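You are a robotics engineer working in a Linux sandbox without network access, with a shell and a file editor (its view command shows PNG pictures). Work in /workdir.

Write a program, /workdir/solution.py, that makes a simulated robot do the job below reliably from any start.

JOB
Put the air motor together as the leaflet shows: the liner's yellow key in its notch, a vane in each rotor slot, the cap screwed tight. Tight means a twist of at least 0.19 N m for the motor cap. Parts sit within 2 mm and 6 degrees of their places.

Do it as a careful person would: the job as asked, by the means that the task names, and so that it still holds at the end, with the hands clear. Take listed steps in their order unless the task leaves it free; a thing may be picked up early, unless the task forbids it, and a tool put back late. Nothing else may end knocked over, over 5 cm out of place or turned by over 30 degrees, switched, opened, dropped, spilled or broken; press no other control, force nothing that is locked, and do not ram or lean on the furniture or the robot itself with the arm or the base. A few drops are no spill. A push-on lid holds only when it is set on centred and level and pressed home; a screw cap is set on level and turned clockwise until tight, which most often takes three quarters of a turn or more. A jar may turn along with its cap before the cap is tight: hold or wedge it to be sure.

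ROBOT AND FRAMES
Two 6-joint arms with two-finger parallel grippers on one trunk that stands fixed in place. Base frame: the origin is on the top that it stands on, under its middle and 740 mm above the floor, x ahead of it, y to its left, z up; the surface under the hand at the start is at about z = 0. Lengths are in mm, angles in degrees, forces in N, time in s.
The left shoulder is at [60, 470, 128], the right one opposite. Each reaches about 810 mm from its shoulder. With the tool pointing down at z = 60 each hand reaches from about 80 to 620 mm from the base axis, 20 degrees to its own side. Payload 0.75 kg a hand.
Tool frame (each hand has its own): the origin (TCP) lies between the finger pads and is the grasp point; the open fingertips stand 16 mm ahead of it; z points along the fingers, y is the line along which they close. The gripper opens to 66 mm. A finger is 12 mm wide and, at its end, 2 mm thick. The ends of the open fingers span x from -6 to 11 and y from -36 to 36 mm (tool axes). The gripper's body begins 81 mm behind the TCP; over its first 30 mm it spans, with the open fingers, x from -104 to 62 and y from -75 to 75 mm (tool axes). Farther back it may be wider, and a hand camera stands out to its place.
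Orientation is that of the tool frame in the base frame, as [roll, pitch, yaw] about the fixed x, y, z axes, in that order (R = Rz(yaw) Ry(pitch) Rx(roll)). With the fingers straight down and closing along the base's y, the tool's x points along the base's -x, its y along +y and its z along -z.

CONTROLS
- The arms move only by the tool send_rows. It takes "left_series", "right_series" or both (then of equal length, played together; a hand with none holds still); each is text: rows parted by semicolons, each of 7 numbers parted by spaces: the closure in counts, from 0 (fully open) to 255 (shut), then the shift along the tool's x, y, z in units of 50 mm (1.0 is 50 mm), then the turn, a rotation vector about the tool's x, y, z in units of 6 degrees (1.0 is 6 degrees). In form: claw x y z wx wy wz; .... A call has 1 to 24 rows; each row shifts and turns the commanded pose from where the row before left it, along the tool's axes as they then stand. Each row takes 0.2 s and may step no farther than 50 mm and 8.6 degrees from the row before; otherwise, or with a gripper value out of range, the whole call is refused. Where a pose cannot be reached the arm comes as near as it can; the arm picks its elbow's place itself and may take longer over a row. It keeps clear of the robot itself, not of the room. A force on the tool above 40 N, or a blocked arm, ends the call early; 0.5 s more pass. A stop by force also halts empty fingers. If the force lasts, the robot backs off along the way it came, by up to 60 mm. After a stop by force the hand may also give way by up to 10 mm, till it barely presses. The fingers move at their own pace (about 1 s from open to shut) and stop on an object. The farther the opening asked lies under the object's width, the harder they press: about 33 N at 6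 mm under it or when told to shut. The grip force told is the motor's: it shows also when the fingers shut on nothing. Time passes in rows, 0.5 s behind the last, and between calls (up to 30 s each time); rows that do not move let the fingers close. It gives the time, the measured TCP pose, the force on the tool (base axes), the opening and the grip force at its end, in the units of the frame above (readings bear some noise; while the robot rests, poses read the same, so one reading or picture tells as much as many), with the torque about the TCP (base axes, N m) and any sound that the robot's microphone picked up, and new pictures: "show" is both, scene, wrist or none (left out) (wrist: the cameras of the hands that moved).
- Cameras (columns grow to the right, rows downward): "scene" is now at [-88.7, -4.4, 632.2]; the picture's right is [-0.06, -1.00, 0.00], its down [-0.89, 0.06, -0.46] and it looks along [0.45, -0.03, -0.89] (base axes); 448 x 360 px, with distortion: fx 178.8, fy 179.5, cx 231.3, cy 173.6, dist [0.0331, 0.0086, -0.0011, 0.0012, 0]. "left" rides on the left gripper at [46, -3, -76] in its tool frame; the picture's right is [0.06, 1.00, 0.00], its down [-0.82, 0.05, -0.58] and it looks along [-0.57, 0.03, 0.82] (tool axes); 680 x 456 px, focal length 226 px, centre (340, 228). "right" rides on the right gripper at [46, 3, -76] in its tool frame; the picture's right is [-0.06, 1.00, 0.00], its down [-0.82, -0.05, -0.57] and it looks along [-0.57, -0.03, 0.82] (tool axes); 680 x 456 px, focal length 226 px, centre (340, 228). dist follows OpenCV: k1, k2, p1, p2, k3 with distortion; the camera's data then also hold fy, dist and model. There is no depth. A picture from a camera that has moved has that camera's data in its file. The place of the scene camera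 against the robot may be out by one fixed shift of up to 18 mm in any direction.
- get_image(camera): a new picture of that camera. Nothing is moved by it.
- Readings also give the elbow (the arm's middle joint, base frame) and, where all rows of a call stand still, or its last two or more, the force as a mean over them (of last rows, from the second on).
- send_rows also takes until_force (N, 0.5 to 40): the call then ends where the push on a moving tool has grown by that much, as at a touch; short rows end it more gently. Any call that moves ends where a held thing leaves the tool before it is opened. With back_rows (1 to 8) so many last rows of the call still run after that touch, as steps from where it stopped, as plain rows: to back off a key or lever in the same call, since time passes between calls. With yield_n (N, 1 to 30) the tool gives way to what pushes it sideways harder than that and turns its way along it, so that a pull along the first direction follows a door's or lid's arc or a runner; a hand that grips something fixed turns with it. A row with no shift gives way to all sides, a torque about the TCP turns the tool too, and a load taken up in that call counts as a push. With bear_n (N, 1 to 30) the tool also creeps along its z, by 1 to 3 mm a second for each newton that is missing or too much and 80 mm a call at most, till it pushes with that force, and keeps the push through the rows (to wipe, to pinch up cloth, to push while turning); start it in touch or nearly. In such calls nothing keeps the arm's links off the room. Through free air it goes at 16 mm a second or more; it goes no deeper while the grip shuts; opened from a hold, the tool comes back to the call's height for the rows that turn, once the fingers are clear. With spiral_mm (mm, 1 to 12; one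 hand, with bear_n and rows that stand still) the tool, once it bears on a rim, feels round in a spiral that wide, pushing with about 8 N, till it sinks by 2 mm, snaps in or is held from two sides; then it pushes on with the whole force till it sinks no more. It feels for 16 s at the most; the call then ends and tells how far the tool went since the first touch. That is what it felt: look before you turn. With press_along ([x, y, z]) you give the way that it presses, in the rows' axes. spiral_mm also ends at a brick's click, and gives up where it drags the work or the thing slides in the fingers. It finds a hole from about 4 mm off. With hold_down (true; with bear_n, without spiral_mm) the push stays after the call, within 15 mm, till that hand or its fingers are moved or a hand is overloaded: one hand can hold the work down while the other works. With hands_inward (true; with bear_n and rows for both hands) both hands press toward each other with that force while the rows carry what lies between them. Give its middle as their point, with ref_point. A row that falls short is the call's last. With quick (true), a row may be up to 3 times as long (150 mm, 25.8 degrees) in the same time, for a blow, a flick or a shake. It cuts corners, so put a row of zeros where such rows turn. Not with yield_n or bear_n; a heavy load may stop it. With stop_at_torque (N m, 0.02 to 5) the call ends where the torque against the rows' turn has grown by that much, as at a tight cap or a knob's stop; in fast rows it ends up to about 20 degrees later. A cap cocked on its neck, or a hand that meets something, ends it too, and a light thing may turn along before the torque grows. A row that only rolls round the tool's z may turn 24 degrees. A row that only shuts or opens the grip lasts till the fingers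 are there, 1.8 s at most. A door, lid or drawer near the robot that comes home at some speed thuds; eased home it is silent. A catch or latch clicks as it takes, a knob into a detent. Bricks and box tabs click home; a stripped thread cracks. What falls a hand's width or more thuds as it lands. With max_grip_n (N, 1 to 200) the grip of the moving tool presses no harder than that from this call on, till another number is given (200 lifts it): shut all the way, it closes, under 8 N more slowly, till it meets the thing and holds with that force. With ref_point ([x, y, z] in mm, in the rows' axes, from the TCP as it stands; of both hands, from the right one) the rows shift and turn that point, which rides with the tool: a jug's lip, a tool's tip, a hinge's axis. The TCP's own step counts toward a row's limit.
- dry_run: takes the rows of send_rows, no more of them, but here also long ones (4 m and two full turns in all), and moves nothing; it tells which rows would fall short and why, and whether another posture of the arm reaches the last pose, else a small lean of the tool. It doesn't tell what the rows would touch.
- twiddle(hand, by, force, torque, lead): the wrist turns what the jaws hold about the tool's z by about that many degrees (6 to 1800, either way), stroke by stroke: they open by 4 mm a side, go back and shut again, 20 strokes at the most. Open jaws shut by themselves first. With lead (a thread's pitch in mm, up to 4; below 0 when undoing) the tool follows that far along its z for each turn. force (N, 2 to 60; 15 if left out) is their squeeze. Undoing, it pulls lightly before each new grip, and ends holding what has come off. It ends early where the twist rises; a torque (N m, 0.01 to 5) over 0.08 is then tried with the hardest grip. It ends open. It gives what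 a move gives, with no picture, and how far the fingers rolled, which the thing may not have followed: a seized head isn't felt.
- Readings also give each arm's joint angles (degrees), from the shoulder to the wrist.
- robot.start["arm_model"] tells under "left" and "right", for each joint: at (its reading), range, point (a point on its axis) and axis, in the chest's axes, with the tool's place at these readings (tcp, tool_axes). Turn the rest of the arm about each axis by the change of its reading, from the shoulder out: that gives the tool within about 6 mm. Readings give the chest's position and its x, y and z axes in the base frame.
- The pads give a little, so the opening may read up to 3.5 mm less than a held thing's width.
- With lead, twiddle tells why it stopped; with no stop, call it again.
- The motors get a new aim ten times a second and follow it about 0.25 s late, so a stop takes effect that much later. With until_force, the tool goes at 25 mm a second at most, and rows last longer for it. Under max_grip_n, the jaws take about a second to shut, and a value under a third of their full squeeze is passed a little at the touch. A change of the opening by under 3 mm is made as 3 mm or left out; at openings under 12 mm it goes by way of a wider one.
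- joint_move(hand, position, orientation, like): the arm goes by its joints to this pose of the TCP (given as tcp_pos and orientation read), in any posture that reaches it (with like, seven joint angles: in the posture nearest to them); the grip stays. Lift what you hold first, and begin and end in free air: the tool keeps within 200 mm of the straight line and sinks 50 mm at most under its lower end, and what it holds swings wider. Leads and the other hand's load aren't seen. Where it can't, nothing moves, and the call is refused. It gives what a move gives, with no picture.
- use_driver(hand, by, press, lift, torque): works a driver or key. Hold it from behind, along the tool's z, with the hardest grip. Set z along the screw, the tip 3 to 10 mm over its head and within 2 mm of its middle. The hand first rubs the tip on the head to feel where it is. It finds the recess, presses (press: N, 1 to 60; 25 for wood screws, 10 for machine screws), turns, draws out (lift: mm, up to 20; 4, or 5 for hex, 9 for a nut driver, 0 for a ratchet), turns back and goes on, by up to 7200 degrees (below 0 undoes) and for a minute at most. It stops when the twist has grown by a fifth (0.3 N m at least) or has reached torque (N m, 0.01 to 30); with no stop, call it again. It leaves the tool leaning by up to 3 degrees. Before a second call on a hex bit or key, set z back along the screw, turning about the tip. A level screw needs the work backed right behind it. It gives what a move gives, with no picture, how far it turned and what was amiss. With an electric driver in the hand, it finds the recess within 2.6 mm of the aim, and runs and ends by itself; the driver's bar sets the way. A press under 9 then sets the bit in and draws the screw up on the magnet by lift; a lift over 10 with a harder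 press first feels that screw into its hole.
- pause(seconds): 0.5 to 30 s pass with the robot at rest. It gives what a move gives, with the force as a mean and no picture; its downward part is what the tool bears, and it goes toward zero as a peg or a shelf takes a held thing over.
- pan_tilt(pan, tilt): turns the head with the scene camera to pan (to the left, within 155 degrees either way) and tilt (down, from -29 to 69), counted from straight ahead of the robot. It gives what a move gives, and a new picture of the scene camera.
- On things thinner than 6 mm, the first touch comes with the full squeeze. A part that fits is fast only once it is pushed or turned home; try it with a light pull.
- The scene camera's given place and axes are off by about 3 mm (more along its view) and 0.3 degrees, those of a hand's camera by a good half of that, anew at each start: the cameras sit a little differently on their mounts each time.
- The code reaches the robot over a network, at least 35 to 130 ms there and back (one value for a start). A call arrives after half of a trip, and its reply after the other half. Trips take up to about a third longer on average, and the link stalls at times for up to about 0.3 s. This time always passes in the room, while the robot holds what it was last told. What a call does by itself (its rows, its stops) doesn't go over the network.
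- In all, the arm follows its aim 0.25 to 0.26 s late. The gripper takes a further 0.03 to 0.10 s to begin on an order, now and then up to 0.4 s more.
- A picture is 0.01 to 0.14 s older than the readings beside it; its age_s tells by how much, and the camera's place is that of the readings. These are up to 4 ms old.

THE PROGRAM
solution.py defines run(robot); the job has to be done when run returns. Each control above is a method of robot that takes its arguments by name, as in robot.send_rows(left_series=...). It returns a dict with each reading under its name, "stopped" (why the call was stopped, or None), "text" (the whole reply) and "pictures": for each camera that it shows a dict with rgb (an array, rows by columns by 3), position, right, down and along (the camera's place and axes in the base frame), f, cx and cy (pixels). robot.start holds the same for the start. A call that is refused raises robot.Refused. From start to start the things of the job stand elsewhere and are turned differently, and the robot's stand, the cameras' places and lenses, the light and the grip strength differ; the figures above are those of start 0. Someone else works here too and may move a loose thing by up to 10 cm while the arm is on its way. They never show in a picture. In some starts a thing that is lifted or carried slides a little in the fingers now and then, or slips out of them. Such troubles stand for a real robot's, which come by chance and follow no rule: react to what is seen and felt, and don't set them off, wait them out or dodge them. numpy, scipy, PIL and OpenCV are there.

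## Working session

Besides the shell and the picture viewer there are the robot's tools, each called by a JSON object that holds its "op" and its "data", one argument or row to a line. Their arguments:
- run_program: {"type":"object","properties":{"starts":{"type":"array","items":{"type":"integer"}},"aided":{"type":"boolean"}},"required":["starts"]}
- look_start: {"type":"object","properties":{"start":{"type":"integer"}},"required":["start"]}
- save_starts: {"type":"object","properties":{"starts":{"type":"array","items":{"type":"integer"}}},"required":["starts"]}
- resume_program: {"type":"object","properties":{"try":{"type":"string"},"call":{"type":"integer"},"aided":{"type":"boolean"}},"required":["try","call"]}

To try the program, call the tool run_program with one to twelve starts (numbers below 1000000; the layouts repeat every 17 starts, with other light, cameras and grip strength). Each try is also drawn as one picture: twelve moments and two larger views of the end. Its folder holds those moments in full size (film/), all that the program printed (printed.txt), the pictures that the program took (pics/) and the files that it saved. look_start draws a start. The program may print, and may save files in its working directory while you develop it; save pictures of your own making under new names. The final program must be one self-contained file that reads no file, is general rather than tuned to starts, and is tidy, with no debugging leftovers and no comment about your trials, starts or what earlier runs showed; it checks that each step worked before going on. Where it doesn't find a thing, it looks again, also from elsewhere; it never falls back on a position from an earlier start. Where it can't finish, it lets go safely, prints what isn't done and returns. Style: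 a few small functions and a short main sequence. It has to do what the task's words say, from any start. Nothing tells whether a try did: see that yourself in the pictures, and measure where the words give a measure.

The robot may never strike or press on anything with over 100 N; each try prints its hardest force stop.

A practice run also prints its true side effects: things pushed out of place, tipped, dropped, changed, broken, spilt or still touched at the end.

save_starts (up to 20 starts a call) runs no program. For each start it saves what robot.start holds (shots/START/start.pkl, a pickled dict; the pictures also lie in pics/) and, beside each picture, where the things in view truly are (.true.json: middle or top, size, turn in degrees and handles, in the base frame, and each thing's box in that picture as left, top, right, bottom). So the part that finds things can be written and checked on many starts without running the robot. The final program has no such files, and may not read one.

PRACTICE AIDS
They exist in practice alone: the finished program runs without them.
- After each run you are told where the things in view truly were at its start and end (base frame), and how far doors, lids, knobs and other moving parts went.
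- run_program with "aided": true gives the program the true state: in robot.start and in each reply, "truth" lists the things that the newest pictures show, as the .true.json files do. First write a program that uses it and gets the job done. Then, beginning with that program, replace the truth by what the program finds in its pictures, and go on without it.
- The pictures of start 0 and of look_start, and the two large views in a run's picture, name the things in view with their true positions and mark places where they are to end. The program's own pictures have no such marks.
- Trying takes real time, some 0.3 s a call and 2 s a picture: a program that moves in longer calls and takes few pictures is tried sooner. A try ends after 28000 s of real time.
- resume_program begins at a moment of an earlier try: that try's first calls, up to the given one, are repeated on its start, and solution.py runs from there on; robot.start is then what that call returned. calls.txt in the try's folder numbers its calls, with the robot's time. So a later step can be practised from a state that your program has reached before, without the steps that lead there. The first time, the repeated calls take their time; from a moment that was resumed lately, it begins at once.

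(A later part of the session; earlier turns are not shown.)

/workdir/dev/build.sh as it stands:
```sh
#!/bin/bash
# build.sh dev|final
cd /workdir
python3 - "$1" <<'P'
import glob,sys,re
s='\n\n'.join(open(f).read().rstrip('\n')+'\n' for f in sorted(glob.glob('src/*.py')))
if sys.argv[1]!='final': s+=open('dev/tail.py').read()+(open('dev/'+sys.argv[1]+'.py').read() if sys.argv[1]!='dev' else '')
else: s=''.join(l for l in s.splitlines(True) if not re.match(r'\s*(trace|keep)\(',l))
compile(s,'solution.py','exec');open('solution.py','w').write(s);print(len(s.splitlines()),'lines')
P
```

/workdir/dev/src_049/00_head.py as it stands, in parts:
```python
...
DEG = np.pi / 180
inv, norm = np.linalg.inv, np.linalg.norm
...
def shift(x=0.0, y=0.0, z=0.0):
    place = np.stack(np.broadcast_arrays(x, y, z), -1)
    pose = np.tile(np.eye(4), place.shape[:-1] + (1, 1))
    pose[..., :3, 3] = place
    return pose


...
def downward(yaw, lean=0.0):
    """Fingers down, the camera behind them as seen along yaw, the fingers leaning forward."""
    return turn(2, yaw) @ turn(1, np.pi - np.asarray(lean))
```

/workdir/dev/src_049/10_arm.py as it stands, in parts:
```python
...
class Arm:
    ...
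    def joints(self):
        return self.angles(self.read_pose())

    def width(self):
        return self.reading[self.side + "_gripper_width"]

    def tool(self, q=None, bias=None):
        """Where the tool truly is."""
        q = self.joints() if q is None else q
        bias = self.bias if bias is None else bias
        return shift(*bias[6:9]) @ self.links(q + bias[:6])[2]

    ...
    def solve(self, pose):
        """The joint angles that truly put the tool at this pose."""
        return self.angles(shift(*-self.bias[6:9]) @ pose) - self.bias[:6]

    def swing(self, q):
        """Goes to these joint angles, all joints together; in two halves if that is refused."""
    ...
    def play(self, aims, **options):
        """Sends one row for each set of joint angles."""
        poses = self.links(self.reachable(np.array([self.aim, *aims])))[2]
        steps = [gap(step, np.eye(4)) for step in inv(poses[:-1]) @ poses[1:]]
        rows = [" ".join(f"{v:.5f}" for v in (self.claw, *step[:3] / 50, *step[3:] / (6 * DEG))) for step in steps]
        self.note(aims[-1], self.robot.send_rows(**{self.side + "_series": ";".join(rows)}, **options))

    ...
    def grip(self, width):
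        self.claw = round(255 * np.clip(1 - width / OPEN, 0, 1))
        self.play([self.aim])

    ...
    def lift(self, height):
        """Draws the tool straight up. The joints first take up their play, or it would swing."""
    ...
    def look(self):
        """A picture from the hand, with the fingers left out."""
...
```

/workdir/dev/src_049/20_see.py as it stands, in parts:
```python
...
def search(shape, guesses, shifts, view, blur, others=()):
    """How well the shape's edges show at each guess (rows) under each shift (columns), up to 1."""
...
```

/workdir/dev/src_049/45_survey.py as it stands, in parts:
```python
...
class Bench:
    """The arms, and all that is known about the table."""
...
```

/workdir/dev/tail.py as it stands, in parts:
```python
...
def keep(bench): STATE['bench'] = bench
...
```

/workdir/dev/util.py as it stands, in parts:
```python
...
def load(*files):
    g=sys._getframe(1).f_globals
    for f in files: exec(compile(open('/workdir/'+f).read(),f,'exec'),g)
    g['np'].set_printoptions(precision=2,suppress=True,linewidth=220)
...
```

{"op": "run_program", "data": {
  "starts": [263,264,265,266,267,268,269,270,271,272,276,277]
}}

```text
start 263: the program ran to its end; ended at 762 s after 655 calls; force stops 0; side effects: none; picture: runs/049_start263/film.png
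truly, at the start (base frame, mm): slotted rotor middle [198.0, 199.0, 27.0], turned 5.0 degrees; rotor vane middle [104.0, 280.0, 21.0], turned -11.0 degrees; rotor vane middle [97.0, 244.0, 21.0], turned -11.0 degrees; cylinder liner middle [90.0, -160.0, 17.0], turned 170.0 degrees; brass end plate middle [200.0, -147.0, 5.0], turned 72.0 degrees; motor cap middle [260.0, -247.0, 22.0], turned -165.0 degrees; torch middle [515.0, -470.0, 22.0], turned -105.0 degrees; notebook middle [475.0, 480.0, 7.0], turned -84.0 degrees; vane block middle [100.0, 260.0, 8.0], turned -101.0 degrees
truly, at the end (base frame, mm): slotted rotor middle [145.0, 0.0, 79.0], turned -29.0 degrees; rotor vane middle [135.0, 6.0, 79.0], turned -27.0 degrees; rotor vane middle [140.0, -10.0, 79.0], turned -119.0 degrees; rotor vane middle [156.0, -6.0, 79.0], turned -30.0 degrees; rotor vane middle [151.0, 11.0, 79.0], turned 61.0 degrees; cylinder liner middle [143.0, 0.0, 79.0], turned -90.0 degrees; brass end plate middle [145.0, 1.0, 101.0], turned 87.0 degrees; motor cap middle [145.0, 0.0, 89.0], turned -129.0 degrees; notebook middle [475.0, 480.0, 7.0], turned -84.0 degrees; torch middle [515.0, -470.0, 22.0], turned -105.0 degrees; vane block middle [100.0, 256.0, 8.0], turned -101.0 degrees
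The air motor is together and its cap is tight.

start 264: the program ran to its end; ended at 854 s after 700 calls; force stops 0; side effects: none; picture: runs/049_start264/film.png
truly, at the start (base frame, mm): slotted rotor middle [132.0, 3.0, 27.0], turned -15.0 degrees; rotor vane middle [327.0, 285.0, 21.0], turned -3.0 degrees; rotor vane middle [326.0, 249.0, 21.0], turned -3.0 degrees; rotor vane middle [324.0, 213.0, 21.0], turned -3.0 degrees; rotor vane middle [322.0, 177.0, 21.0], turned -3.0 degrees; cylinder liner middle [214.0, 181.0, 17.0], turned 126.0 degrees; brass end plate middle [226.0, -345.0, 5.0], turned -38.0 degrees; motor cap middle [94.0, -146.0, 22.0], turned -67.0 degrees; vane block middle [326.0, 265.0, 8.0], turned -93.0 degrees; leaflet middle [607.0, 57.0, 133.0], turned -89.0 degrees
truly, at the end (base frame, mm): slotted rotor middle [245.0, 0.0, 79.0], turned -28.0 degrees; rotor vane middle [250.0, 10.0, 79.0], turned -118.0 degrees; rotor vane middle [239.0, -10.0, 79.0], turned -120.0 degrees; rotor vane middle [257.0, -6.0, 79.0], turned -26.0 degrees; rotor vane middle [234.0, 5.0, 79.0], turned -29.0 degrees; cylinder liner middle [244.0, 0.0, 79.0], turned -90.0 degrees; brass end plate middle [244.0, 0.0, 101.0], turned -9.0 degrees; motor cap middle [245.0, 0.0, 89.0], turned -83.0 degrees; vane block middle [329.0, 267.0, 8.0], turned -93.0 degrees; notebook middle [575.0, 480.0, 7.0], turned -84.0 degrees; torch middle [615.0, -470.0, 22.0], turned -105.0 degrees
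Trouble: the liner is not where it was.
The air motor is together and its cap is tight.

start 265: the program ran to its end; ended at 731 s after 654 calls; force stops 0; side effects: none; picture: runs/049_start265/film.png
truly, at the start (base frame, mm): slotted rotor middle [334.0, 109.0, 27.0], turned -27.0 degrees; cylinder liner middle [138.0, 21.0, 17.0], turned 159.0 degrees; brass end plate middle [332.0, 8.0, 5.0], turned -1.0 degrees; motor cap middle [113.0, -235.0, 22.0], turned -28.0 degrees; torch middle [615.0, -470.0, 22.0], turned -105.0 degrees; vane block middle [115.0, 258.0, 8.0], turned -99.0 degrees; notebook middle [575.0, 480.0, 7.0], turned -84.0 degrees
truly, at the end (base frame, mm): slotted rotor middle [245.0, 0.0, 79.0], turned -31.0 degrees; cylinder liner middle [244.0, 0.0, 79.0], turned -90.0 degrees; brass end plate middle [246.0, -1.0, 101.0], turned 15.0 degrees; motor cap middle [245.0, 0.0, 89.0], turned -27.0 degrees; vane block middle [116.0, 257.0, 8.0], turned -99.0 degrees; notebook middle [575.0, 480.0, 7.0], turned -84.0 degrees; torch middle [615.0, -470.0, 22.0], turned -105.0 degrees
The air motor is together and its cap is tight.

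start 266: the program ran to its end; ended at 751 s after 670 calls; force stops 0; side effects: none; picture: runs/049_start266/film.png
truly, at the start (base frame, mm): slotted rotor middle [101.0, 123.0, 27.0], turned 143.0 degrees; rotor vane middle [252.0, 236.0, 21.0], turned 35.0 degrees; rotor vane middle [272.0, 206.0, 21.0], turned 35.0 degrees; rotor vane middle [293.0, 177.0, 21.0], turned 35.0 degrees; rotor vane middle [314.0, 147.0, 21.0], turned 35.0 degrees; cylinder liner middle [335.0, -30.0, 17.0], turned 65.0 degrees; brass end plate middle [264.0, -210.0, 5.0], turned 107.0 degrees; motor cap middle [194.0, -78.0, 22.0], turned -23.0 degrees; vane block middle [263.0, 219.0, 8.0], turned -55.0 degrees; leaflet middle [559.0, 25.0, 133.0], turned -84.0 degrees; notebook middle [575.0, 530.0, 7.0], turned -84.0 degrees
truly, at the end (base frame, mm): slotted rotor middle [245.0, 50.0, 79.0], turned 158.0 degrees; brass end plate middle [245.0, 50.0, 101.0], turned 124.0 degrees; motor cap middle [245.0, 50.0, 89.0], turned 10.0 degrees; vane block middle [265.0, 216.0, 8.0], turned -55.0 degrees; notebook middle [575.0, 530.0, 7.0], turned -84.0 degrees; torch middle [615.0, -420.0, 22.0], turned -105.0 degrees
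The air motor is together and its cap is tight.

start 267: the program ran to its end; ended at 751 s after 655 calls; force stops 0; side effects: none; picture: runs/049_start267/film.png
truly, at the start (base frame, mm): slotted rotor middle [336.0, 315.0, 27.0], turned 17.0 degrees; cylinder liner middle [116.0, 36.0, 17.0], turned -154.0 degrees; brass end plate middle [115.0, -242.0, 5.0], turned 148.0 degrees; motor cap middle [337.0, -267.0, 22.0], turned -109.0 degrees; torch middle [615.0, -470.0, 22.0], turned -105.0 degrees; vane block middle [182.0, 291.0, 8.0], turned -95.0 degrees; notebook middle [575.0, 480.0, 7.0], turned -84.0 degrees; leaflet middle [438.0, 18.0, 133.0], turned -97.0 degrees
truly, at the end (base frame, mm): slotted rotor middle [245.0, 0.0, 79.0], turned -15.0 degrees; rotor vane middle [256.0, -3.0, 79.0], turned -16.0 degrees; rotor vane middle [249.0, 13.0, 79.0], turned -109.0 degrees; rotor vane middle [234.0, 3.0, 79.0], turned -14.0 degrees; rotor vane middle [242.0, -12.0, 79.0], turned -105.0 degrees; cylinder liner middle [244.0, 0.0, 79.0], turned -90.0 degrees; motor cap middle [245.0, 0.0, 89.0], turned -43.0 degrees; vane block middle [182.0, 293.0, 8.0], turned -95.0 degrees; notebook middle [575.0, 480.0, 7.0], turned -84.0 degrees; torch middle [615.0, -470.0, 22.0], turned -105.0 degrees; leaflet middle [438.0, 18.0, 133.0], turned -97.0 degrees
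The air motor is together and its cap is tight.

start 268: the program ran to its end; ended at 759 s after 668 calls; force stops 0; side effects: none; picture: runs/049_start268/film.png
truly, at the start (base frame, mm): slotted rotor middle [181.0, 113.0, 27.0], turned 59.0 degrees; rotor vane middle [298.0, 246.0, 21.0], turned -12.0 degrees; rotor vane middle [291.0, 210.0, 21.0], turned -12.0 degrees; rotor vane middle [283.0, 175.0, 21.0], turned -12.0 degrees; rotor vane middle [276.0, 140.0, 21.0], turned -12.0 degrees; cylinder liner middle [422.0, 129.0, 17.0], turned 121.0 degrees; brass end plate middle [379.0, -162.0, 5.0], turned 82.0 degrees; motor cap middle [463.0, -31.0, 22.0], turned -107.0 degrees; vane block middle [294.0, 226.0, 8.0], turned -102.0 degrees; leaflet middle [631.0, 16.0, 133.0], turned -88.0 degrees
truly, at the end (base frame, mm): slotted rotor middle [345.0, 50.0, 79.0], turned 73.0 degrees; rotor vane middle [334.0, 53.0, 79.0], turned -20.0 degrees; rotor vane middle [356.0, 47.0, 79.0], turned -17.0 degrees; rotor vane middle [341.0, 39.0, 79.0], turned -108.0 degrees; rotor vane middle [349.0, 63.0, 79.0], turned -108.0 degrees; cylinder liner middle [344.0, 50.0, 79.0], turned -92.0 degrees; brass end plate middle [345.0, 51.0, 101.0], turned 98.0 degrees; motor cap middle [345.0, 50.0, 89.0], turned -90.0 degrees; vane block middle [297.0, 229.0, 8.0], turned -102.0 degrees
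The air motor is together and its cap is tight.

start 269: the program ran to its end; ended at 736 s after 647 calls; force stops 0; side effects: none; picture: runs/049_start269/film.png
truly, at the start (base frame, mm): slotted rotor middle [375.0, 217.0, 27.0], turned 169.0 degrees; cylinder liner middle [102.0, -71.0, 17.0], turned 54.0 degrees; brass end plate middle [258.0, -217.0, 5.0], turned -113.0 degrees; motor cap middle [322.0, -48.0, 22.0], turned 145.0 degrees; torch middle [615.0, -420.0, 22.0], turned -105.0 degrees; leaflet middle [552.0, 117.0, 133.0], turned -81.0 degrees; notebook middle [575.0, 530.0, 7.0], turned -84.0 degrees; vane block middle [124.0, 229.0, 8.0], turned -94.0 degrees
truly, at the end (base frame, mm): slotted rotor middle [245.0, 50.0, 79.0], turned 153.0 degrees; brass end plate middle [245.0, 50.0, 101.0], turned -82.0 degrees; motor cap middle [245.0, 50.0, 89.0], turned 133.0 degrees; vane block middle [124.0, 227.0, 8.0], turned -93.0 degrees; notebook middle [575.0, 530.0, 7.0], turned -84.0 degrees; torch middle [615.0, -420.0, 22.0], turned -105.0 degrees; leaflet middle [552.0, 117.0, 133.0], turned -81.0 degrees
The air motor is together and its cap is tight.

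start 270: the program ran to its end; ended at 777 s after 691 calls; force stops 0; side effects: none; picture: runs/049_start270/film.png
truly, at the start (base frame, mm): slotted rotor middle [316.0, 52.0, 27.0], turned 176.0 degrees; cylinder liner middle [220.0, -241.0, 17.0], turned -12.0 degrees; brass end plate middle [307.0, -207.0, 5.0], turned -165.0 degrees; motor cap middle [229.0, -517.0, 22.0], turned 76.0 degrees; leaflet middle [504.0, -205.0, 133.0], turned -77.0 degrees; vane block middle [129.0, 160.0, 8.0], turned -116.0 degrees; notebook middle [575.0, 380.0, 7.0], turned -84.0 degrees
truly, at the end (base frame, mm): slotted rotor middle [245.0, -100.0, 79.0], turned 158.0 degrees; rotor vane middle [250.0, -87.0, 79.0], turned -112.0 degrees; rotor vane middle [259.0, -106.0, 79.0], turned -21.0 degrees; cylinder liner middle [243.0, -100.0, 79.0], turned -90.0 degrees; brass end plate middle [245.0, -101.0, 101.0], turned -119.0 degrees; motor cap middle [245.0, -100.0, 89.0], turned 152.0 degrees; leaflet middle [504.0, -205.0, 133.0], turned -77.0 degrees; notebook middle [575.0, 380.0, 7.0], turned -84.0 degrees; vane block middle [128.0, 156.0, 8.0], turned -116.0 degrees; torch middle [615.0, -570.0, 22.0], turned -105.0 degrees
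The air motor is together and its cap is tight.

start 271: the program ran to its end; ended at 946 s after 790 calls; force stops 0; side effects: none; picture: runs/049_start271/film.png
truly, at the start (base frame, mm): slotted rotor middle [385.0, -35.0, 17.0], turned -88.0 degrees; rotor vane middle [336.0, 177.0, 21.0], turned -24.0 degrees; rotor vane middle [321.0, 144.0, 21.0], turned -24.0 degrees; rotor vane middle [307.0, 111.0, 21.0], turned -24.0 degrees; rotor vane middle [292.0, 78.0, 21.0], turned -24.0 degrees; cylinder liner middle [282.0, -226.0, 17.0], turned -107.0 degrees; brass end plate middle [169.0, -65.0, 5.0], turned -60.0 degrees; motor cap middle [298.0, -349.0, 22.0], turned 172.0 degrees; vane block middle [328.0, 159.0, 8.0], turned -114.0 degrees; leaflet middle [559.0, -133.0, 133.0], turned -106.0 degrees
truly, at the end (base frame, mm): slotted rotor middle [295.0, -100.0, 79.0], turned -16.0 degrees; rotor vane middle [284.0, -97.0, 79.0], turned -16.0 degrees; rotor vane middle [292.0, -112.0, 79.0], turned -106.0 degrees; rotor vane middle [298.0, -88.0, 79.0], turned -106.0 degrees; rotor vane middle [309.0, -103.0, 79.0], turned -15.0 degrees; cylinder liner middle [294.0, -100.0, 79.0], turned -88.0 degrees; brass end plate middle [295.0, -99.0, 101.0], turned -71.0 degrees; motor cap middle [295.0, -100.0, 89.0], turned -152.0 degrees; vane block middle [330.0, 159.0, 8.0], turned -114.0 degrees; notebook middle [625.0, 380.0, 7.0], turned -84.0 degrees; leaflet middle [559.0, -133.0, 133.0], turned -106.0 degrees
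Trouble: the right arm was stopped (right hand): the held thing left the tool; the commanded pose is now the measured one.
The air motor is together and its cap is tight.

start 272: the program ran to its end; ended at 921 s after 755 calls; force stops 0; side effects: none; picture: runs/049_start272/film.png
truly, at the start (base frame, mm): slotted rotor middle [211.0, 37.0, 27.0], turned -149.0 degrees; rotor vane middle [266.0, 253.0, 21.0], turned -17.0 degrees; rotor vane middle [256.0, 219.0, 21.0], turned -17.0 degrees; rotor vane middle [246.0, 184.0, 21.0], turned -17.0 degrees; rotor vane middle [235.0, 150.0, 21.0], turned -17.0 degrees; cylinder liner middle [414.0, -102.0, 17.0], turned 23.0 degrees; brass end plate middle [405.0, -232.0, 5.0], turned 168.0 degrees; motor cap middle [252.0, -175.0, 22.0], turned 152.0 degrees; vane block middle [261.0, 234.0, 8.0], turned -107.0 degrees; leaflet middle [602.0, -15.0, 133.0], turned -88.0 degrees
truly, at the end (base frame, mm): motor cap middle [345.0, -50.0, 89.0], turned -170.0 degrees; vane block middle [262.0, 232.0, 8.0], turned -106.0 degrees; notebook middle [675.0, 430.0, 7.0], turned -84.0 degrees
Trouble: the cap is not where it was.
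The air motor is together and its cap is tight.

start 276: the program ran to its end; ended at 797 s after 676 calls; force stops 0; side effects: none; picture: runs/049_start276/film.png
truly, at the start (base frame, mm): slotted rotor middle [244.0, -9.0, 27.0], turned -23.0 degrees; rotor vane middle [283.0, 151.0, 21.0], turned -28.0 degrees; rotor vane middle [266.0, 119.0, 21.0], turned -28.0 degrees; rotor vane middle [249.0, 88.0, 21.0], turned -28.0 degrees; rotor vane middle [232.0, 56.0, 21.0], turned -28.0 degrees; cylinder liner middle [305.0, -244.0, 17.0], turned -145.0 degrees; brass end plate middle [372.0, -40.0, 5.0], turned 87.0 degrees; motor cap middle [85.0, -75.0, 22.0], turned 102.0 degrees; vane block middle [273.0, 133.0, 8.0], turned -118.0 degrees; leaflet middle [538.0, 8.0, 133.0], turned -84.0 degrees; notebook middle [525.0, 380.0, 7.0], turned -84.0 degrees
truly, at the end (base frame, mm): slotted rotor middle [195.0, -100.0, 79.0], turned -23.0 degrees; rotor vane middle [201.0, -87.0, 79.0], turned -113.0 degrees; rotor vane middle [184.0, -95.0, 79.0], turned -24.0 degrees; rotor vane middle [190.0, -110.0, 79.0], turned -112.0 degrees; cylinder liner middle [193.0, -100.0, 79.0], turned -90.0 degrees; motor cap middle [195.0, -100.0, 89.0], turned 122.0 degrees; notebook middle [525.0, 380.0, 7.0], turned -84.0 degrees; vane block middle [277.0, 136.0, 8.0], turned -117.0 degrees; torch middle [565.0, -570.0, 22.0], turned -105.0 degrees
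The air motor is together and its cap is tight.

start 277: the program ran to its end; ended at 835 s after 728 calls; force stops 0; side effects: none; picture: runs/049_start277/film.png
truly, at the start (base frame, mm): slotted rotor middle [279.0, 244.0, 27.0], turned -103.0 degrees; cylinder liner middle [196.0, -361.0, 17.0], turned -84.0 degrees; brass end plate middle [179.0, -71.0, 5.0], turned -18.0 degrees; motor cap middle [30.0, 103.0, 22.0], turned 80.0 degrees; torch middle [565.0, -420.0, 22.0], turned -105.0 degrees; notebook middle [525.0, 530.0, 7.0], turned -84.0 degrees; vane block middle [189.0, 235.0, 8.0], turned -76.0 degrees; masking tape middle [565.0, -820.0, 13.0], turned -90.0 degrees
truly, at the end (base frame, mm): slotted rotor middle [195.0, 50.0, 79.0], turned -122.0 degrees; brass end plate middle [196.0, 50.0, 101.0], turned -4.0 degrees; motor cap middle [195.0, 50.0, 89.0], turned -57.0 degrees; vane block middle [189.0, 236.0, 8.0], turned -76.0 degrees; torch middle [565.0, -420.0, 22.0], turned -105.0 degrees; notebook middle [525.0, 530.0, 7.0], turned -84.0 degrees
Trouble: the right arm was stopped in row 4 (right hand): the held thing left the tool; the commanded pose is now the measured one.
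The air motor is together and its cap is tight.
```

```bash
cd /workdir; python3 dev/inside.py 049; cp view/a.png view/inside049.png; ls runs/049_start270 runs/049_start270/film; ls shots | head -30; ls start0 start0/pics
```

```text
runs/049_start270:
calls.txt
film
film.png
pics
printed.txt
solution.py

runs/049_start270/film:
00_0s.png
01_35s.png
02_70s.png
03_120s.png
04_167s.png
05_224s.png
06_306s.png
07_406s.png
08_514s.png
09_586s.png
10_685s.png
11_777s.png
0
1
10
11
12
13
14
15
16
2
3
4
5
6
7
8
9
start0:
pics

start0/pics:
000_left.json
000_left.png
000_right.json
000_right.png
000_scene.json
000_scene.png
```

View /workdir/view/inside049.png

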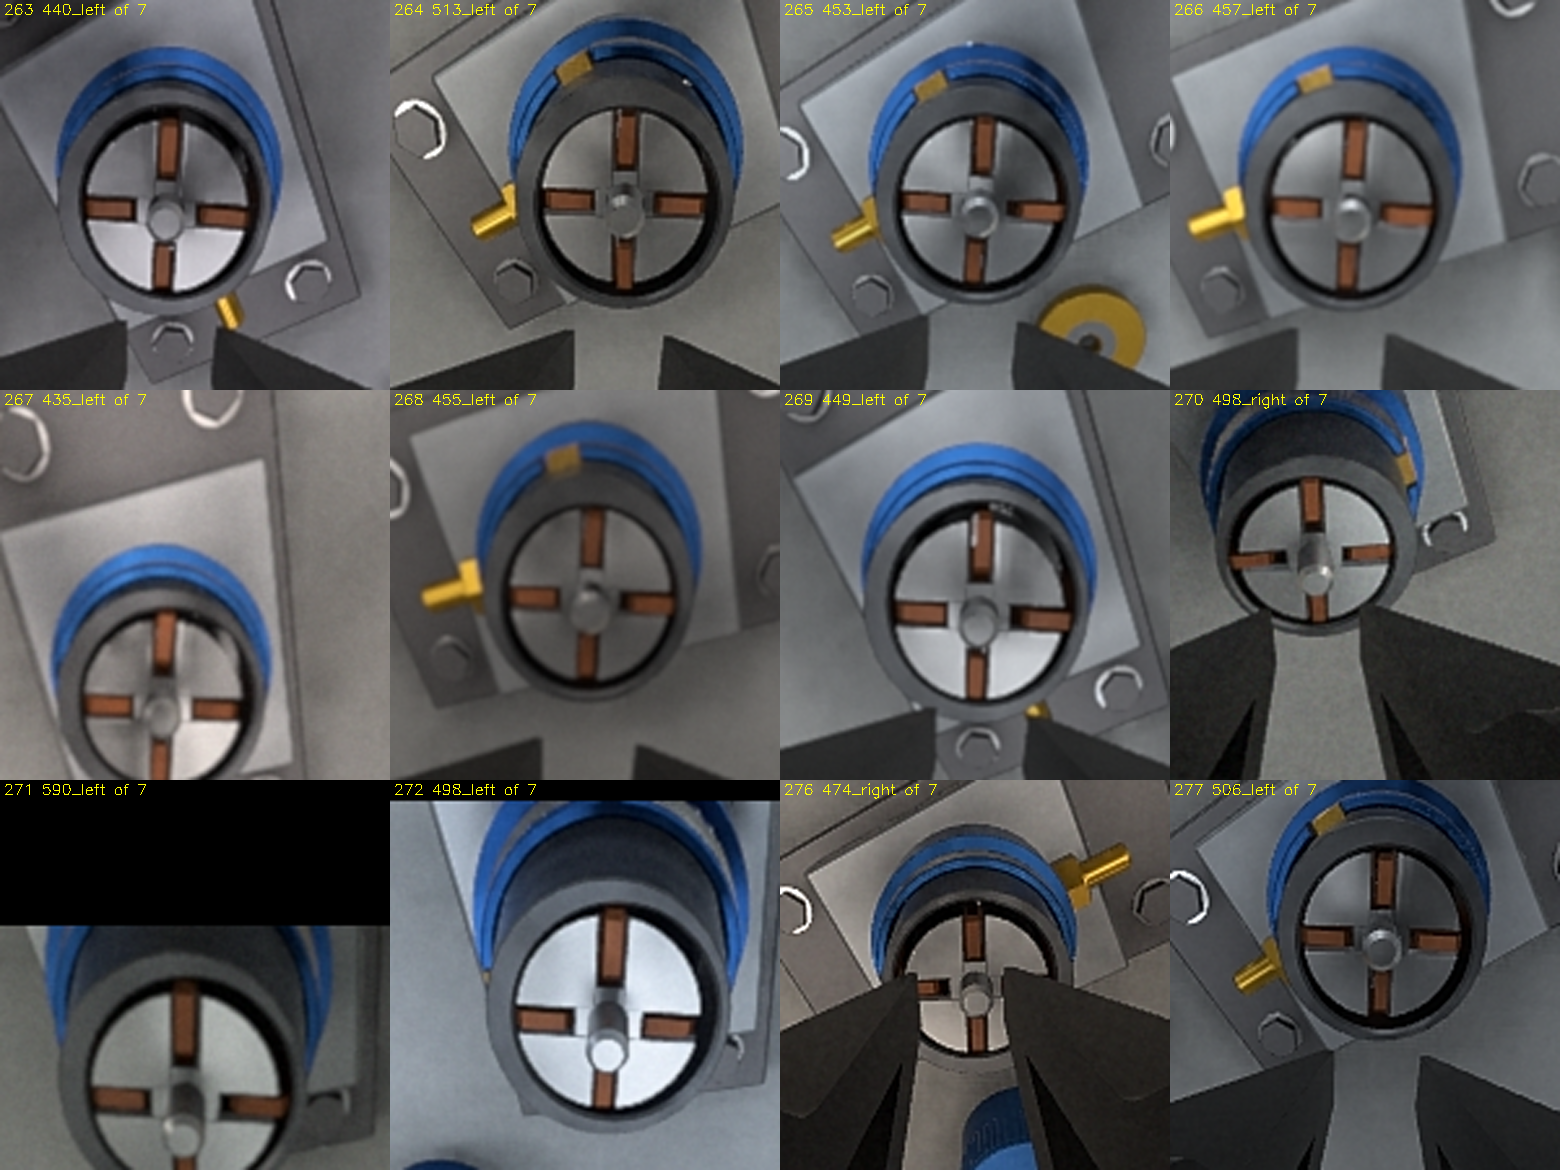

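View /workdir/runs/049_start270/film.png

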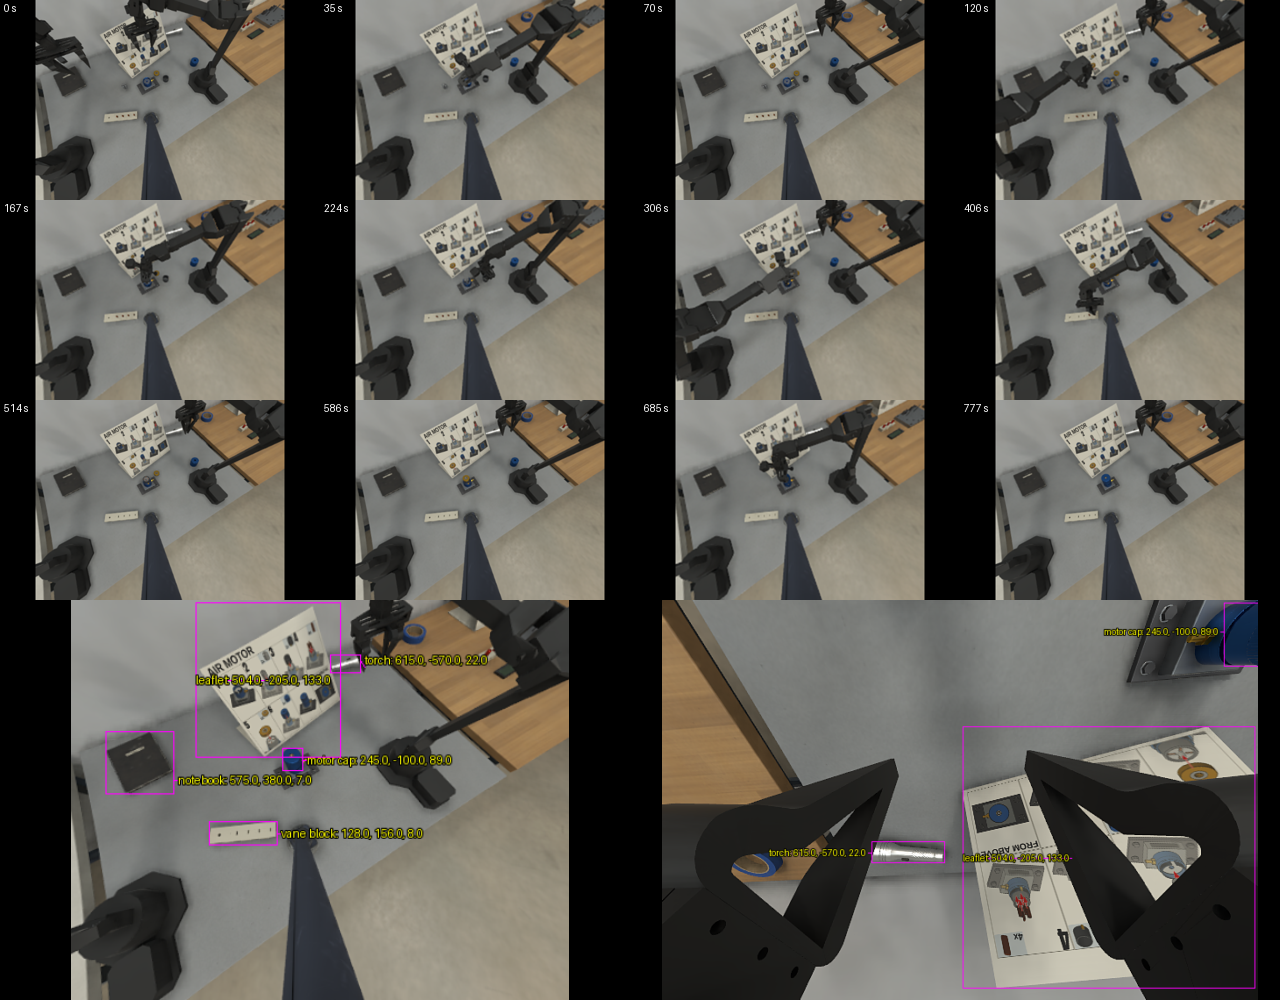

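```bash
cd /workdir; cat > dev/radial.py <<'P'
import pickle,glob,sys,re,numpy as np
rows=[]
for d in sorted(glob.glob('runs/0[45][0-9]_start*/log.pkl')):
    if not re.match(sys.argv[1],d[5:8]): continue
    start,log,H,cal=pickle.load(open(d,'rb'));T=open(d[:-7]+'trace.txt').read().split('\n')
    c=np.round((H[:2,3]-[45,0])/50)*50+[45,0]
    for e in log:
        if e[1]=='done' and e[3][0][0]=='vane':
            p=e[3][0][1];t=[x for x in e[2].get('truth',[]) if x['name']=='rotor vane']
            if not t: continue
            v=min(t,key=lambda x:np.linalg.norm(np.array(x['centre'][:2])-p[:2,3]));u=np.array(v['centre'][:2])-c;r=np.linalg.norm(u);u/=r
            k=[i for i,l in enumerate(T) if l.startswith(f'{e[5]}  done')][0];g=[i for i in range(k) if ' gate ' in T[i]][-1]
            vec=lambda l:np.array(re.search(r'\[(.*?)\]',l)[1].split(),float)
            ease=[vec(l) for l in T[g:k] if 'ease' in l][-1];gate=vec(T[g]);h=[x for x in log if x[1]=='held' and x[5]<e[5]][-1]
            tr=[x for x in h[2].get('truth',[]) if x['name']=='rotor vane' and x['centre'][2]>100]
            rows.append((d[5:17],e[5],r,np.degrees(np.arctan2(u[1],u[0])),-ease[:2]@u,-gate[:2]@u,gate[3:5]@[u[1],-u[0]],(np.array(tr[0]['centre'][:2])-c)@u if tr else np.nan,(p[:2,3]-c)@u))
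r=np.array([x[2] for x in rows]);print(len(r),'r percentiles',np.percentile(r,[0,10,50,75,90,97,100]).round(1),'>14:',(r>14).sum())
A=np.array([x[2:] for x in rows]);wide=np.abs(A[:,1])<60
print('wide side',wide.sum(),np.percentile(r[wide],[0,10,50,75,90,100]).round(1),'others',np.percentile(r[~wide],[0,10,50,75,90,100]).round(1))
print('means r,ang,ease,gate,tilt,true gate r,planned r',np.nanmean(A,0).round(2),np.nanstd(A,0).round(2))
for x in rows:
    if x[2]>13.7: print(x[:2],np.round(x[2:],1))
P
python3 dev/radial.py '04[0-7]'; python3 - <<'P'
import cv2,numpy as np
a=cv2.imread('/workdir/runs/044_start243/pics/133_left.png')[120:240,470:640];b=cv2.imread('/workdir/runs/044_start243/pics/247_left.png')[140:260,450:620]
cv2.imwrite('/workdir/view/a.png',cv2.resize(np.hstack([a,b]),None,fx=4,fy=4,interpolation=cv2.INTER_CUBIC))
P
```

```text
164 r percentiles [10.8 11.2 12.1 12.6 13.3 14.  15.2] >14: 5
wide side 50 [11.  11.2 12.2 13.  13.9 15.2] others [10.8 11.2 12.1 12.6 13.2 14.1]
means r,ang,ease,gate,tilt,true gate r,planned r [12.25 23.56  0.23  0.04  0.03 11.8  11.9 ] [  0.85 100.33   0.62   0.64   0.52   0.97   3.3 ]
('040_start214', 406) [ 14.8 -28.3   0.   -0.7   0.4  11.2  11. ]
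('040_start215', 526) [ 14.9 -19.7   0.1  -0.5   0.3  10.8  12.4]
('041_start223', 611) [ 15.2 -23.2  -0.8  -0.6   0.5  11.2  17.7]
('042_start220', 710) [ 14.8 -28.3   2.2  -0.8   0.9  11.6  12.3]
('042_start220', 776) [13.9 59.7  0.5  0.9 -0.5 13.  18.5]
('043_start231', 262) [13.9 59.7  0.5  0.6 -0.4 13.  11.2]
('043_start236', 245) [ 13.9 -21.    2.1  -0.2   0.7  11.7  17.2]
('047_start262', 576) [14.1 81.9  0.4  0.5 -0.6 12.2 15.3]
```

View /workdir/view/a.png

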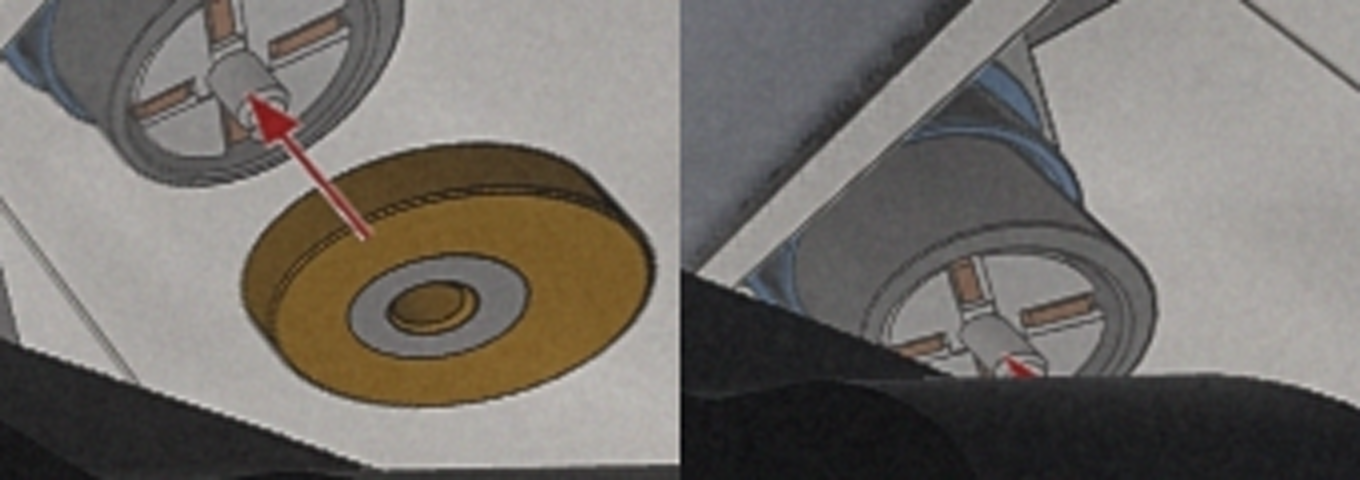

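```bash
cd /workdir; for x in "040_start214 406" "040_start215 526" "041_start223 611" "042_start220 710"; do set -- $x; n=$(grep -n "^$2  done" runs/$1/trace.txt | cut -d: -f1); echo == $x; sed -n "$((n-12)),${n}p" runs/$1/trace.txt | cut -c1-125 | grep -v housing; done; python3 dev/show.py 041 223 611; cp view/a.png /tmp/a1.png;  python3 dev/show.py 040 214 406; python3 -c "
import cv2,numpy as np
cv2.imwrite('view/a.png',np.hstack([cv2.imread('/tmp/a1.png'),cv2.imread('view/a.png')]))"
```

```text
== 040_start214 406
389   held vane 0.9 [ 0.27  0.05  0.01  0.   -0.    0.  ] w 1.9 T[255, -5, 115] y-29 t1 T[117, 257, 8] y-99 t0
389   gate [ 0.56 -0.49  0.01 -0.58 -0.09  0.24] q [-67.67  35.04  55.53   0.62  90.43 -38.27]
389    ease [  0.56  -0.49 -21.39] push 0.0 [-1.0, 1.7, 2.1]
390    ease [  0.17   0.13 -17.67] push 0.8 [1.1, -2.0, 4.5]
391    ease [  0.07   0.03 -12.97] push 0.6 [0.5, -2.4, 3.1]
392    ease [ 0.53 -0.1  -8.38] push 0.5 [0.9, -2.8, 3.0]
393    ease [-0.57  0.11 -3.68] push 0.3 [0.3, -3.0, 4.0]
394    ease [-0.07 -0.1   0.12] push -1.1 [0.7, -3.8, 3.9]
404    slack 8 [ 1.1  -1.2   7.01 -0.86 -0.09  0.  ]
405    lift [ 1.2  -1.6  42.71 -0.99 -0.13  0.05]
406   rotor 0.61 [ 0.01 -0.2   0.06 -0.01  0.    0.1 ]
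406  done vane 0.76 height 4.0 T[258, -7, 79] y-30 t0 T[117, 257, 8] y-99 t0
== 040_start215 526
510   gate [ 0.28 -0.66  0.2  -0.32 -0.21 -0.25] q [-65.73  24.12  74.28   1.35  81.45 -41.93]
510    ease [  0.28  -0.66 -21.2 ] push 0.0 [0.7, -2.3, 3.9]
511    ease [ -0.71  -0.18 -17.8 ] push 1.1 [-0.5, -1.7, 3.7]
512    ease [ -0.34  -0.53 -12.49] push 0.3 [1.3, -1.6, 3.6]
513    ease [-0.36 -0.9  -8.69] push 1.0 [0.2, -1.8, 4.2]
514    ease [-0.29 -0.87 -4.19] push 1.0 [0.6, -1.1, 4.1]
515    ease [-0.51 -0.76 -1.69] push 1.2 [0.5, -1.5, 3.8]
516    ease [-0.51 -1.    0.1 ] push 0.5 [-1.1, 0.9, 2.3]
524    slack 6 [ 0.89  0.03  2.58 -0.08 -0.18 -0.1 ]
525    lift [ 0.91 -0.75 33.04  0.34  0.09 -0.15]
526   rotor 0.62 [ 0.26  0.23 -0.03 -0.01 -0.01  1.74]
526  done vane 0.76 height 7.5 T[259, 45, 79] y-20 t0 T[268, 215, 8] y-54 t0
== 041_start223 611
594   gate [ 0.42 -0.63  1.52 -0.64 -0.27  0.19] q [-65.03  33.17  59.93   7.63  81.1  -42.87]
594    ease [  0.42  -0.63 -19.88] push 0.0 [2.1, -4.3, 4.0]
595    ease [  0.37  -0.24 -16.98] push 1.5 [2.9, -4.5, 5.2]
596    ease [  0.06  -0.14 -13.37] push 2.4 [0.9, -3.5, 4.3]
597    ease [ 0.25  0.07 -9.67] push 3.2 [1.1, -2.7, 4.8]
598    ease [ 0.53 -0.32 -3.67] push 1.7 [1.2, -3.9, 4.0]
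599    ease [-0.07  0.08 -1.96] push 2.4 [1.0, -2.9, 4.7]
600    ease [ 0.59 -0.73 -0.27] push 2.0 [0.5, -1.4, 3.4]
609    slack 7 [ 0.9   0.61  4.72 -0.3  -0.2   0.16]
610    lift [ 1.43 -1.   37.84 -0.39 -0.16  0.16]
611   rotor 0.6 [-0.07  0.12 -0.    0.    0.    0.88]
611  done vane 0.82 height 3.0 T[309, -6, 79] y-27 t0 T[402, 121, 8] y-61 t0
== 042_start220 710
693   gate [ 0.57 -0.62  2.57 -0.97 -0.52  0.24] q [-74.84  41.69  48.47  22.06  65.88 -49.44]
693    ease [  0.57  -0.62 -18.83] push 0.0 [-1.7, 3.6, 1.4]
694    ease [ -0.1   0.4 -16.7] push 2.0 [0.2, -2.6, 4.2]
695    ease [ -0.44   0.83 -13.21] push 2.8 [-0.1, -3.2, 4.4]
696    ease [-0.4  -0.13 -7.58] push 1.8 [1.2, -3.6, 4.2]
697    ease [-0.59  0.25 -2.71] push 1.2 [1.6, -6.2, 4.3]
698    ease [-1.26  0.64 -1.89] push 1.9 [1.6, -6.6, 6.2]
699    ease [-1.92  1.06 -0.89] push 1.9 [2.8, -10.4, 10.5]
708    slack 7 [ 0.89 -0.22  4.45 -0.21 -0.23  0.24]
709    lift [ 1.26 -1.64 42.27 -0.88 -0.42  0.11]
710   rotor 0.82 [ 0.33 -0.03 -0.09  0.   -0.01  0.29]
710  done vane 0.78 height 2.0 T[308, -107, 79] y-31 t0 T[329, 159, 8] y-113 t0
```

View /workdir/view/a.png

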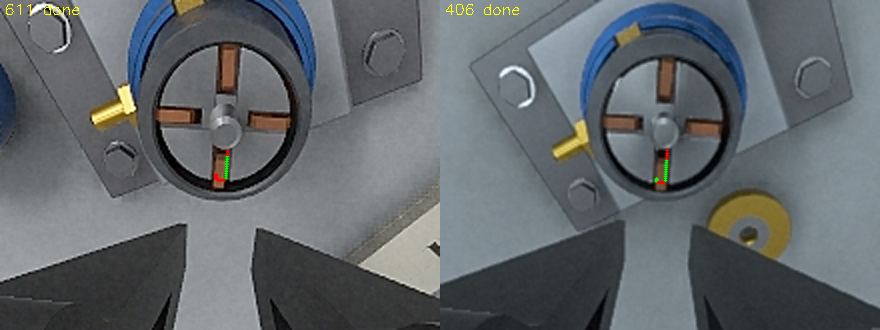

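```bash
cd /workdir
cat > dev/res.py <<'P'


# ---- resume from a logged state (development only)
def _run(robot):
    start, log, H, cal = pickle.load(open('/workdir/runs/040_start214/log.pkl', 'rb'))
    now = robot.start; robot.start = start
    bench = Bench(robot); keep(bench); bench.housing.pose = H
    for A, c in zip(bench.arms, cal):
        A.bias, A.mount = c; A.reading = now; A.aim = A.joints()
    arm = bench.arms[0]; arm.claw = 255
    def tell(tag):
        r = robot.get_image(camera='left')
        print(tag, [(x['centre'], x['tilt']) for x in r['truth'] if x['name'] == 'rotor vane' and x['centre'][2] > 60 and x['centre'][0] > 250 and x['centre'][1] < 0], arm.tool()[:3, 3], arm.width())
    tell('before'); arm.play([arm.aim]); tell('still')
    arm.grip(15); tell('open'); arm.lift(34); tell('lifted')
P
dev/build.sh res
```

```text
1525 lines
```

{"op": "resume_program", "data": {
  "try": "040_start214",
  "call": 395,
  "aided": true
}}

```text
start 214: the program ran to its end; ended at 444 s after 12 calls; force stops 0; side effects: none; picture: runs/050_start214/film.png
truly, at the start (base frame, mm): slotted rotor middle [334.0, 109.0, 27.0], turned -27.0 degrees; cylinder liner middle [138.0, 21.0, 17.0], turned 159.0 degrees; brass end plate middle [332.0, 8.0, 5.0], turned -1.0 degrees; motor cap middle [113.0, -235.0, 22.0], turned -28.0 degrees; torch middle [615.0, -470.0, 22.0], turned -105.0 degrees; notebook middle [575.0, 480.0, 7.0], turned -84.0 degrees; vane block middle [115.0, 258.0, 8.0], turned -99.0 degrees; leaflet middle [561.0, 2.0, 133.0], turned -86.0 degrees
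truly, at the end (base frame, mm): slotted rotor middle [245.0, 0.0, 79.0], turned -30.0 degrees; rotor vane middle [239.0, -11.0, 79.0], turned -120.0 degrees; rotor vane middle [257.0, -6.0, 79.0], turned -27.0 degrees; rotor vane middle [252.0, 11.0, 79.0], turned -121.0 degrees; rotor vane middle [235.0, 6.0, 79.0], turned -33.0 degrees; cylinder liner middle [244.0, 0.0, 79.0], turned -90.0 degrees; brass end plate middle [332.0, 8.0, 5.0], turned -1.0 degrees; motor cap middle [113.0, -235.0, 22.0], turned -28.0 degrees; leaflet middle [561.0, 2.0, 133.0], turned -86.0 degrees; vane block middle [117.0, 257.0, 8.0], turned -99.0 degrees; torch middle [615.0, -470.0, 22.0], turned -105.0 degrees
before [([256.0, -6.0, 93.0], 1)] [257.98  -8.55 115.47] 1.9
still [([256.0, -6.0, 93.0], 1)] [257.98  -8.45 115.27] 1.9
open [([257.0, -6.0, 79.0], 0)] [257.68  -8.55 114.07] 14.8
lifted [([257.0, -6.0, 79.0], 0)] [259.28  -9.55 150.57] 14.8
```

```bash
cd /workdir; cat > solution.py <<'P'
import numpy as np
from scipy.spatial.transform import Rotation
def run(robot):
    t=[x for x in robot.start['truth'] if x['name']=='leaflet'];print(t)
    for k,(x,y,z,p) in enumerate([(470,130,110,62),(470,60,110,62),(500,100,200,62),(500,-20,200,62)]):
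        R=Rotation.from_euler('z',0)*Rotation.from_euler('y',180-p,True)*Rotation.from_euler('z',180,True)
        try:
            robot.joint_move(hand='left',position=[x,y,z],orientation=(Rotation.from_euler('y',180-p-25,True)).as_euler('xyz',True).tolist())
            robot.get_image(camera='left')
        except robot.Refused as e: print(e)
P
python3 - <<'P'
import cv2,numpy as np,glob
d='/workdir/runs/044_start243/pics/'
a=cv2.imread(d+'220_left.png')[90:250,440:640];b=cv2.imread(d+'082_left.png')[230:440,190:470]
cv2.imwrite('/workdir/view/a.png',np.hstack([cv2.resize(a,None,fx=4.2,fy=4.2,interpolation=cv2.INTER_CUBIC)[:630],cv2.resize(b,None,fx=3,fy=3,interpolation=cv2.INTER_CUBIC)]))
P
dev/build.sh final; ls -S pics | head -20; ls runs | head -8; ls view | head -40
```

```text
1443 lines
002_start1
003_start0
004_start0
005_start3
006_start3
007_start3
008_start3
009_start3
a.png
b.png
c.png
inside044.png
inside049.png
left.png
m0.png
m1.png
right.png
```

View /workdir/view/a.png

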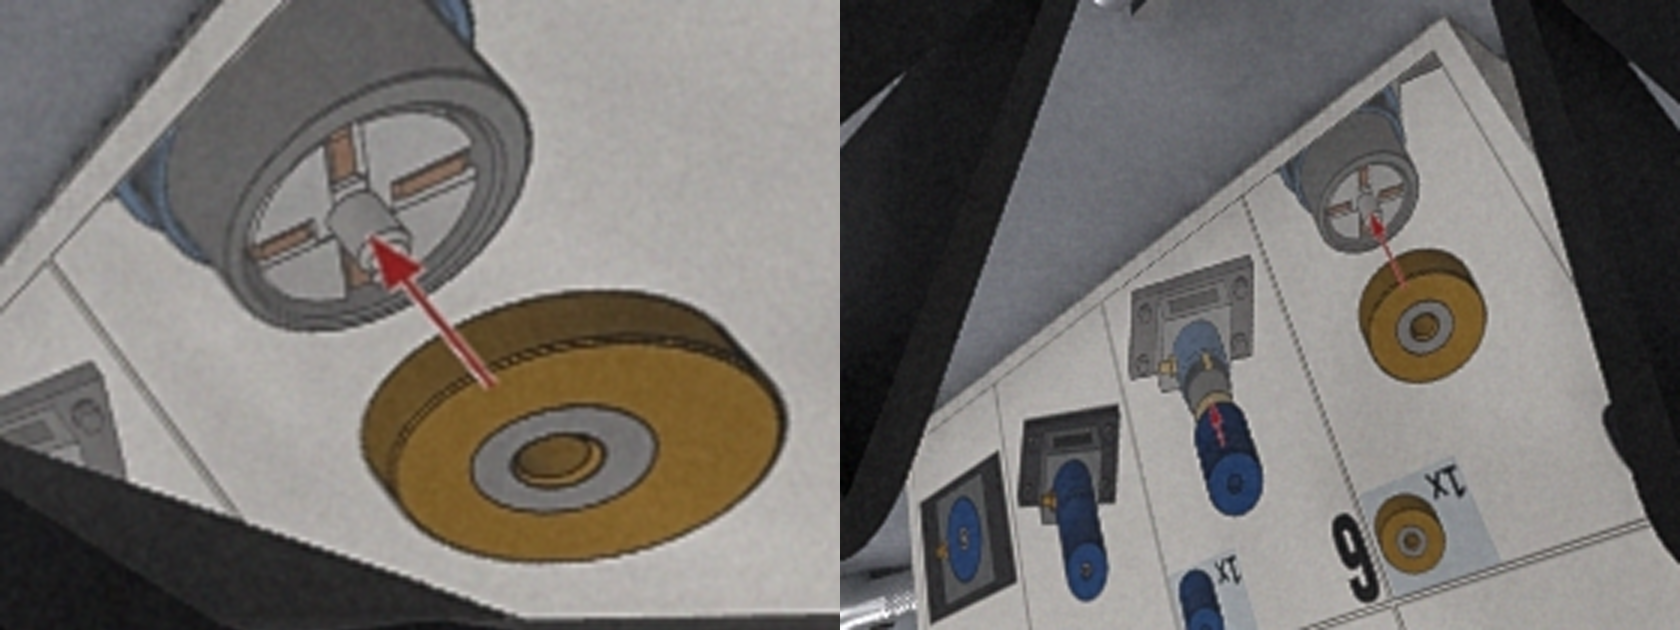

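```bash
cd /workdir; cat > dev/res.py <<'P'


def _run(robot):
    bench = Bench(robot); keep(bench); bench.housing.pose = np.eye(4); arm = bench.arms[0]
    for x, y, z, lean in [(440, 100, 150, 45), (490, 110, 100, 50), (520, 90, 200, 50), (520, -30, 210, 50)]:
        arm.swing(arm.solve(shift(x, y, z) @ downward(0, lean * DEG))); arm.look()
P
dev/build.sh res
```

```text
1516 lines
```

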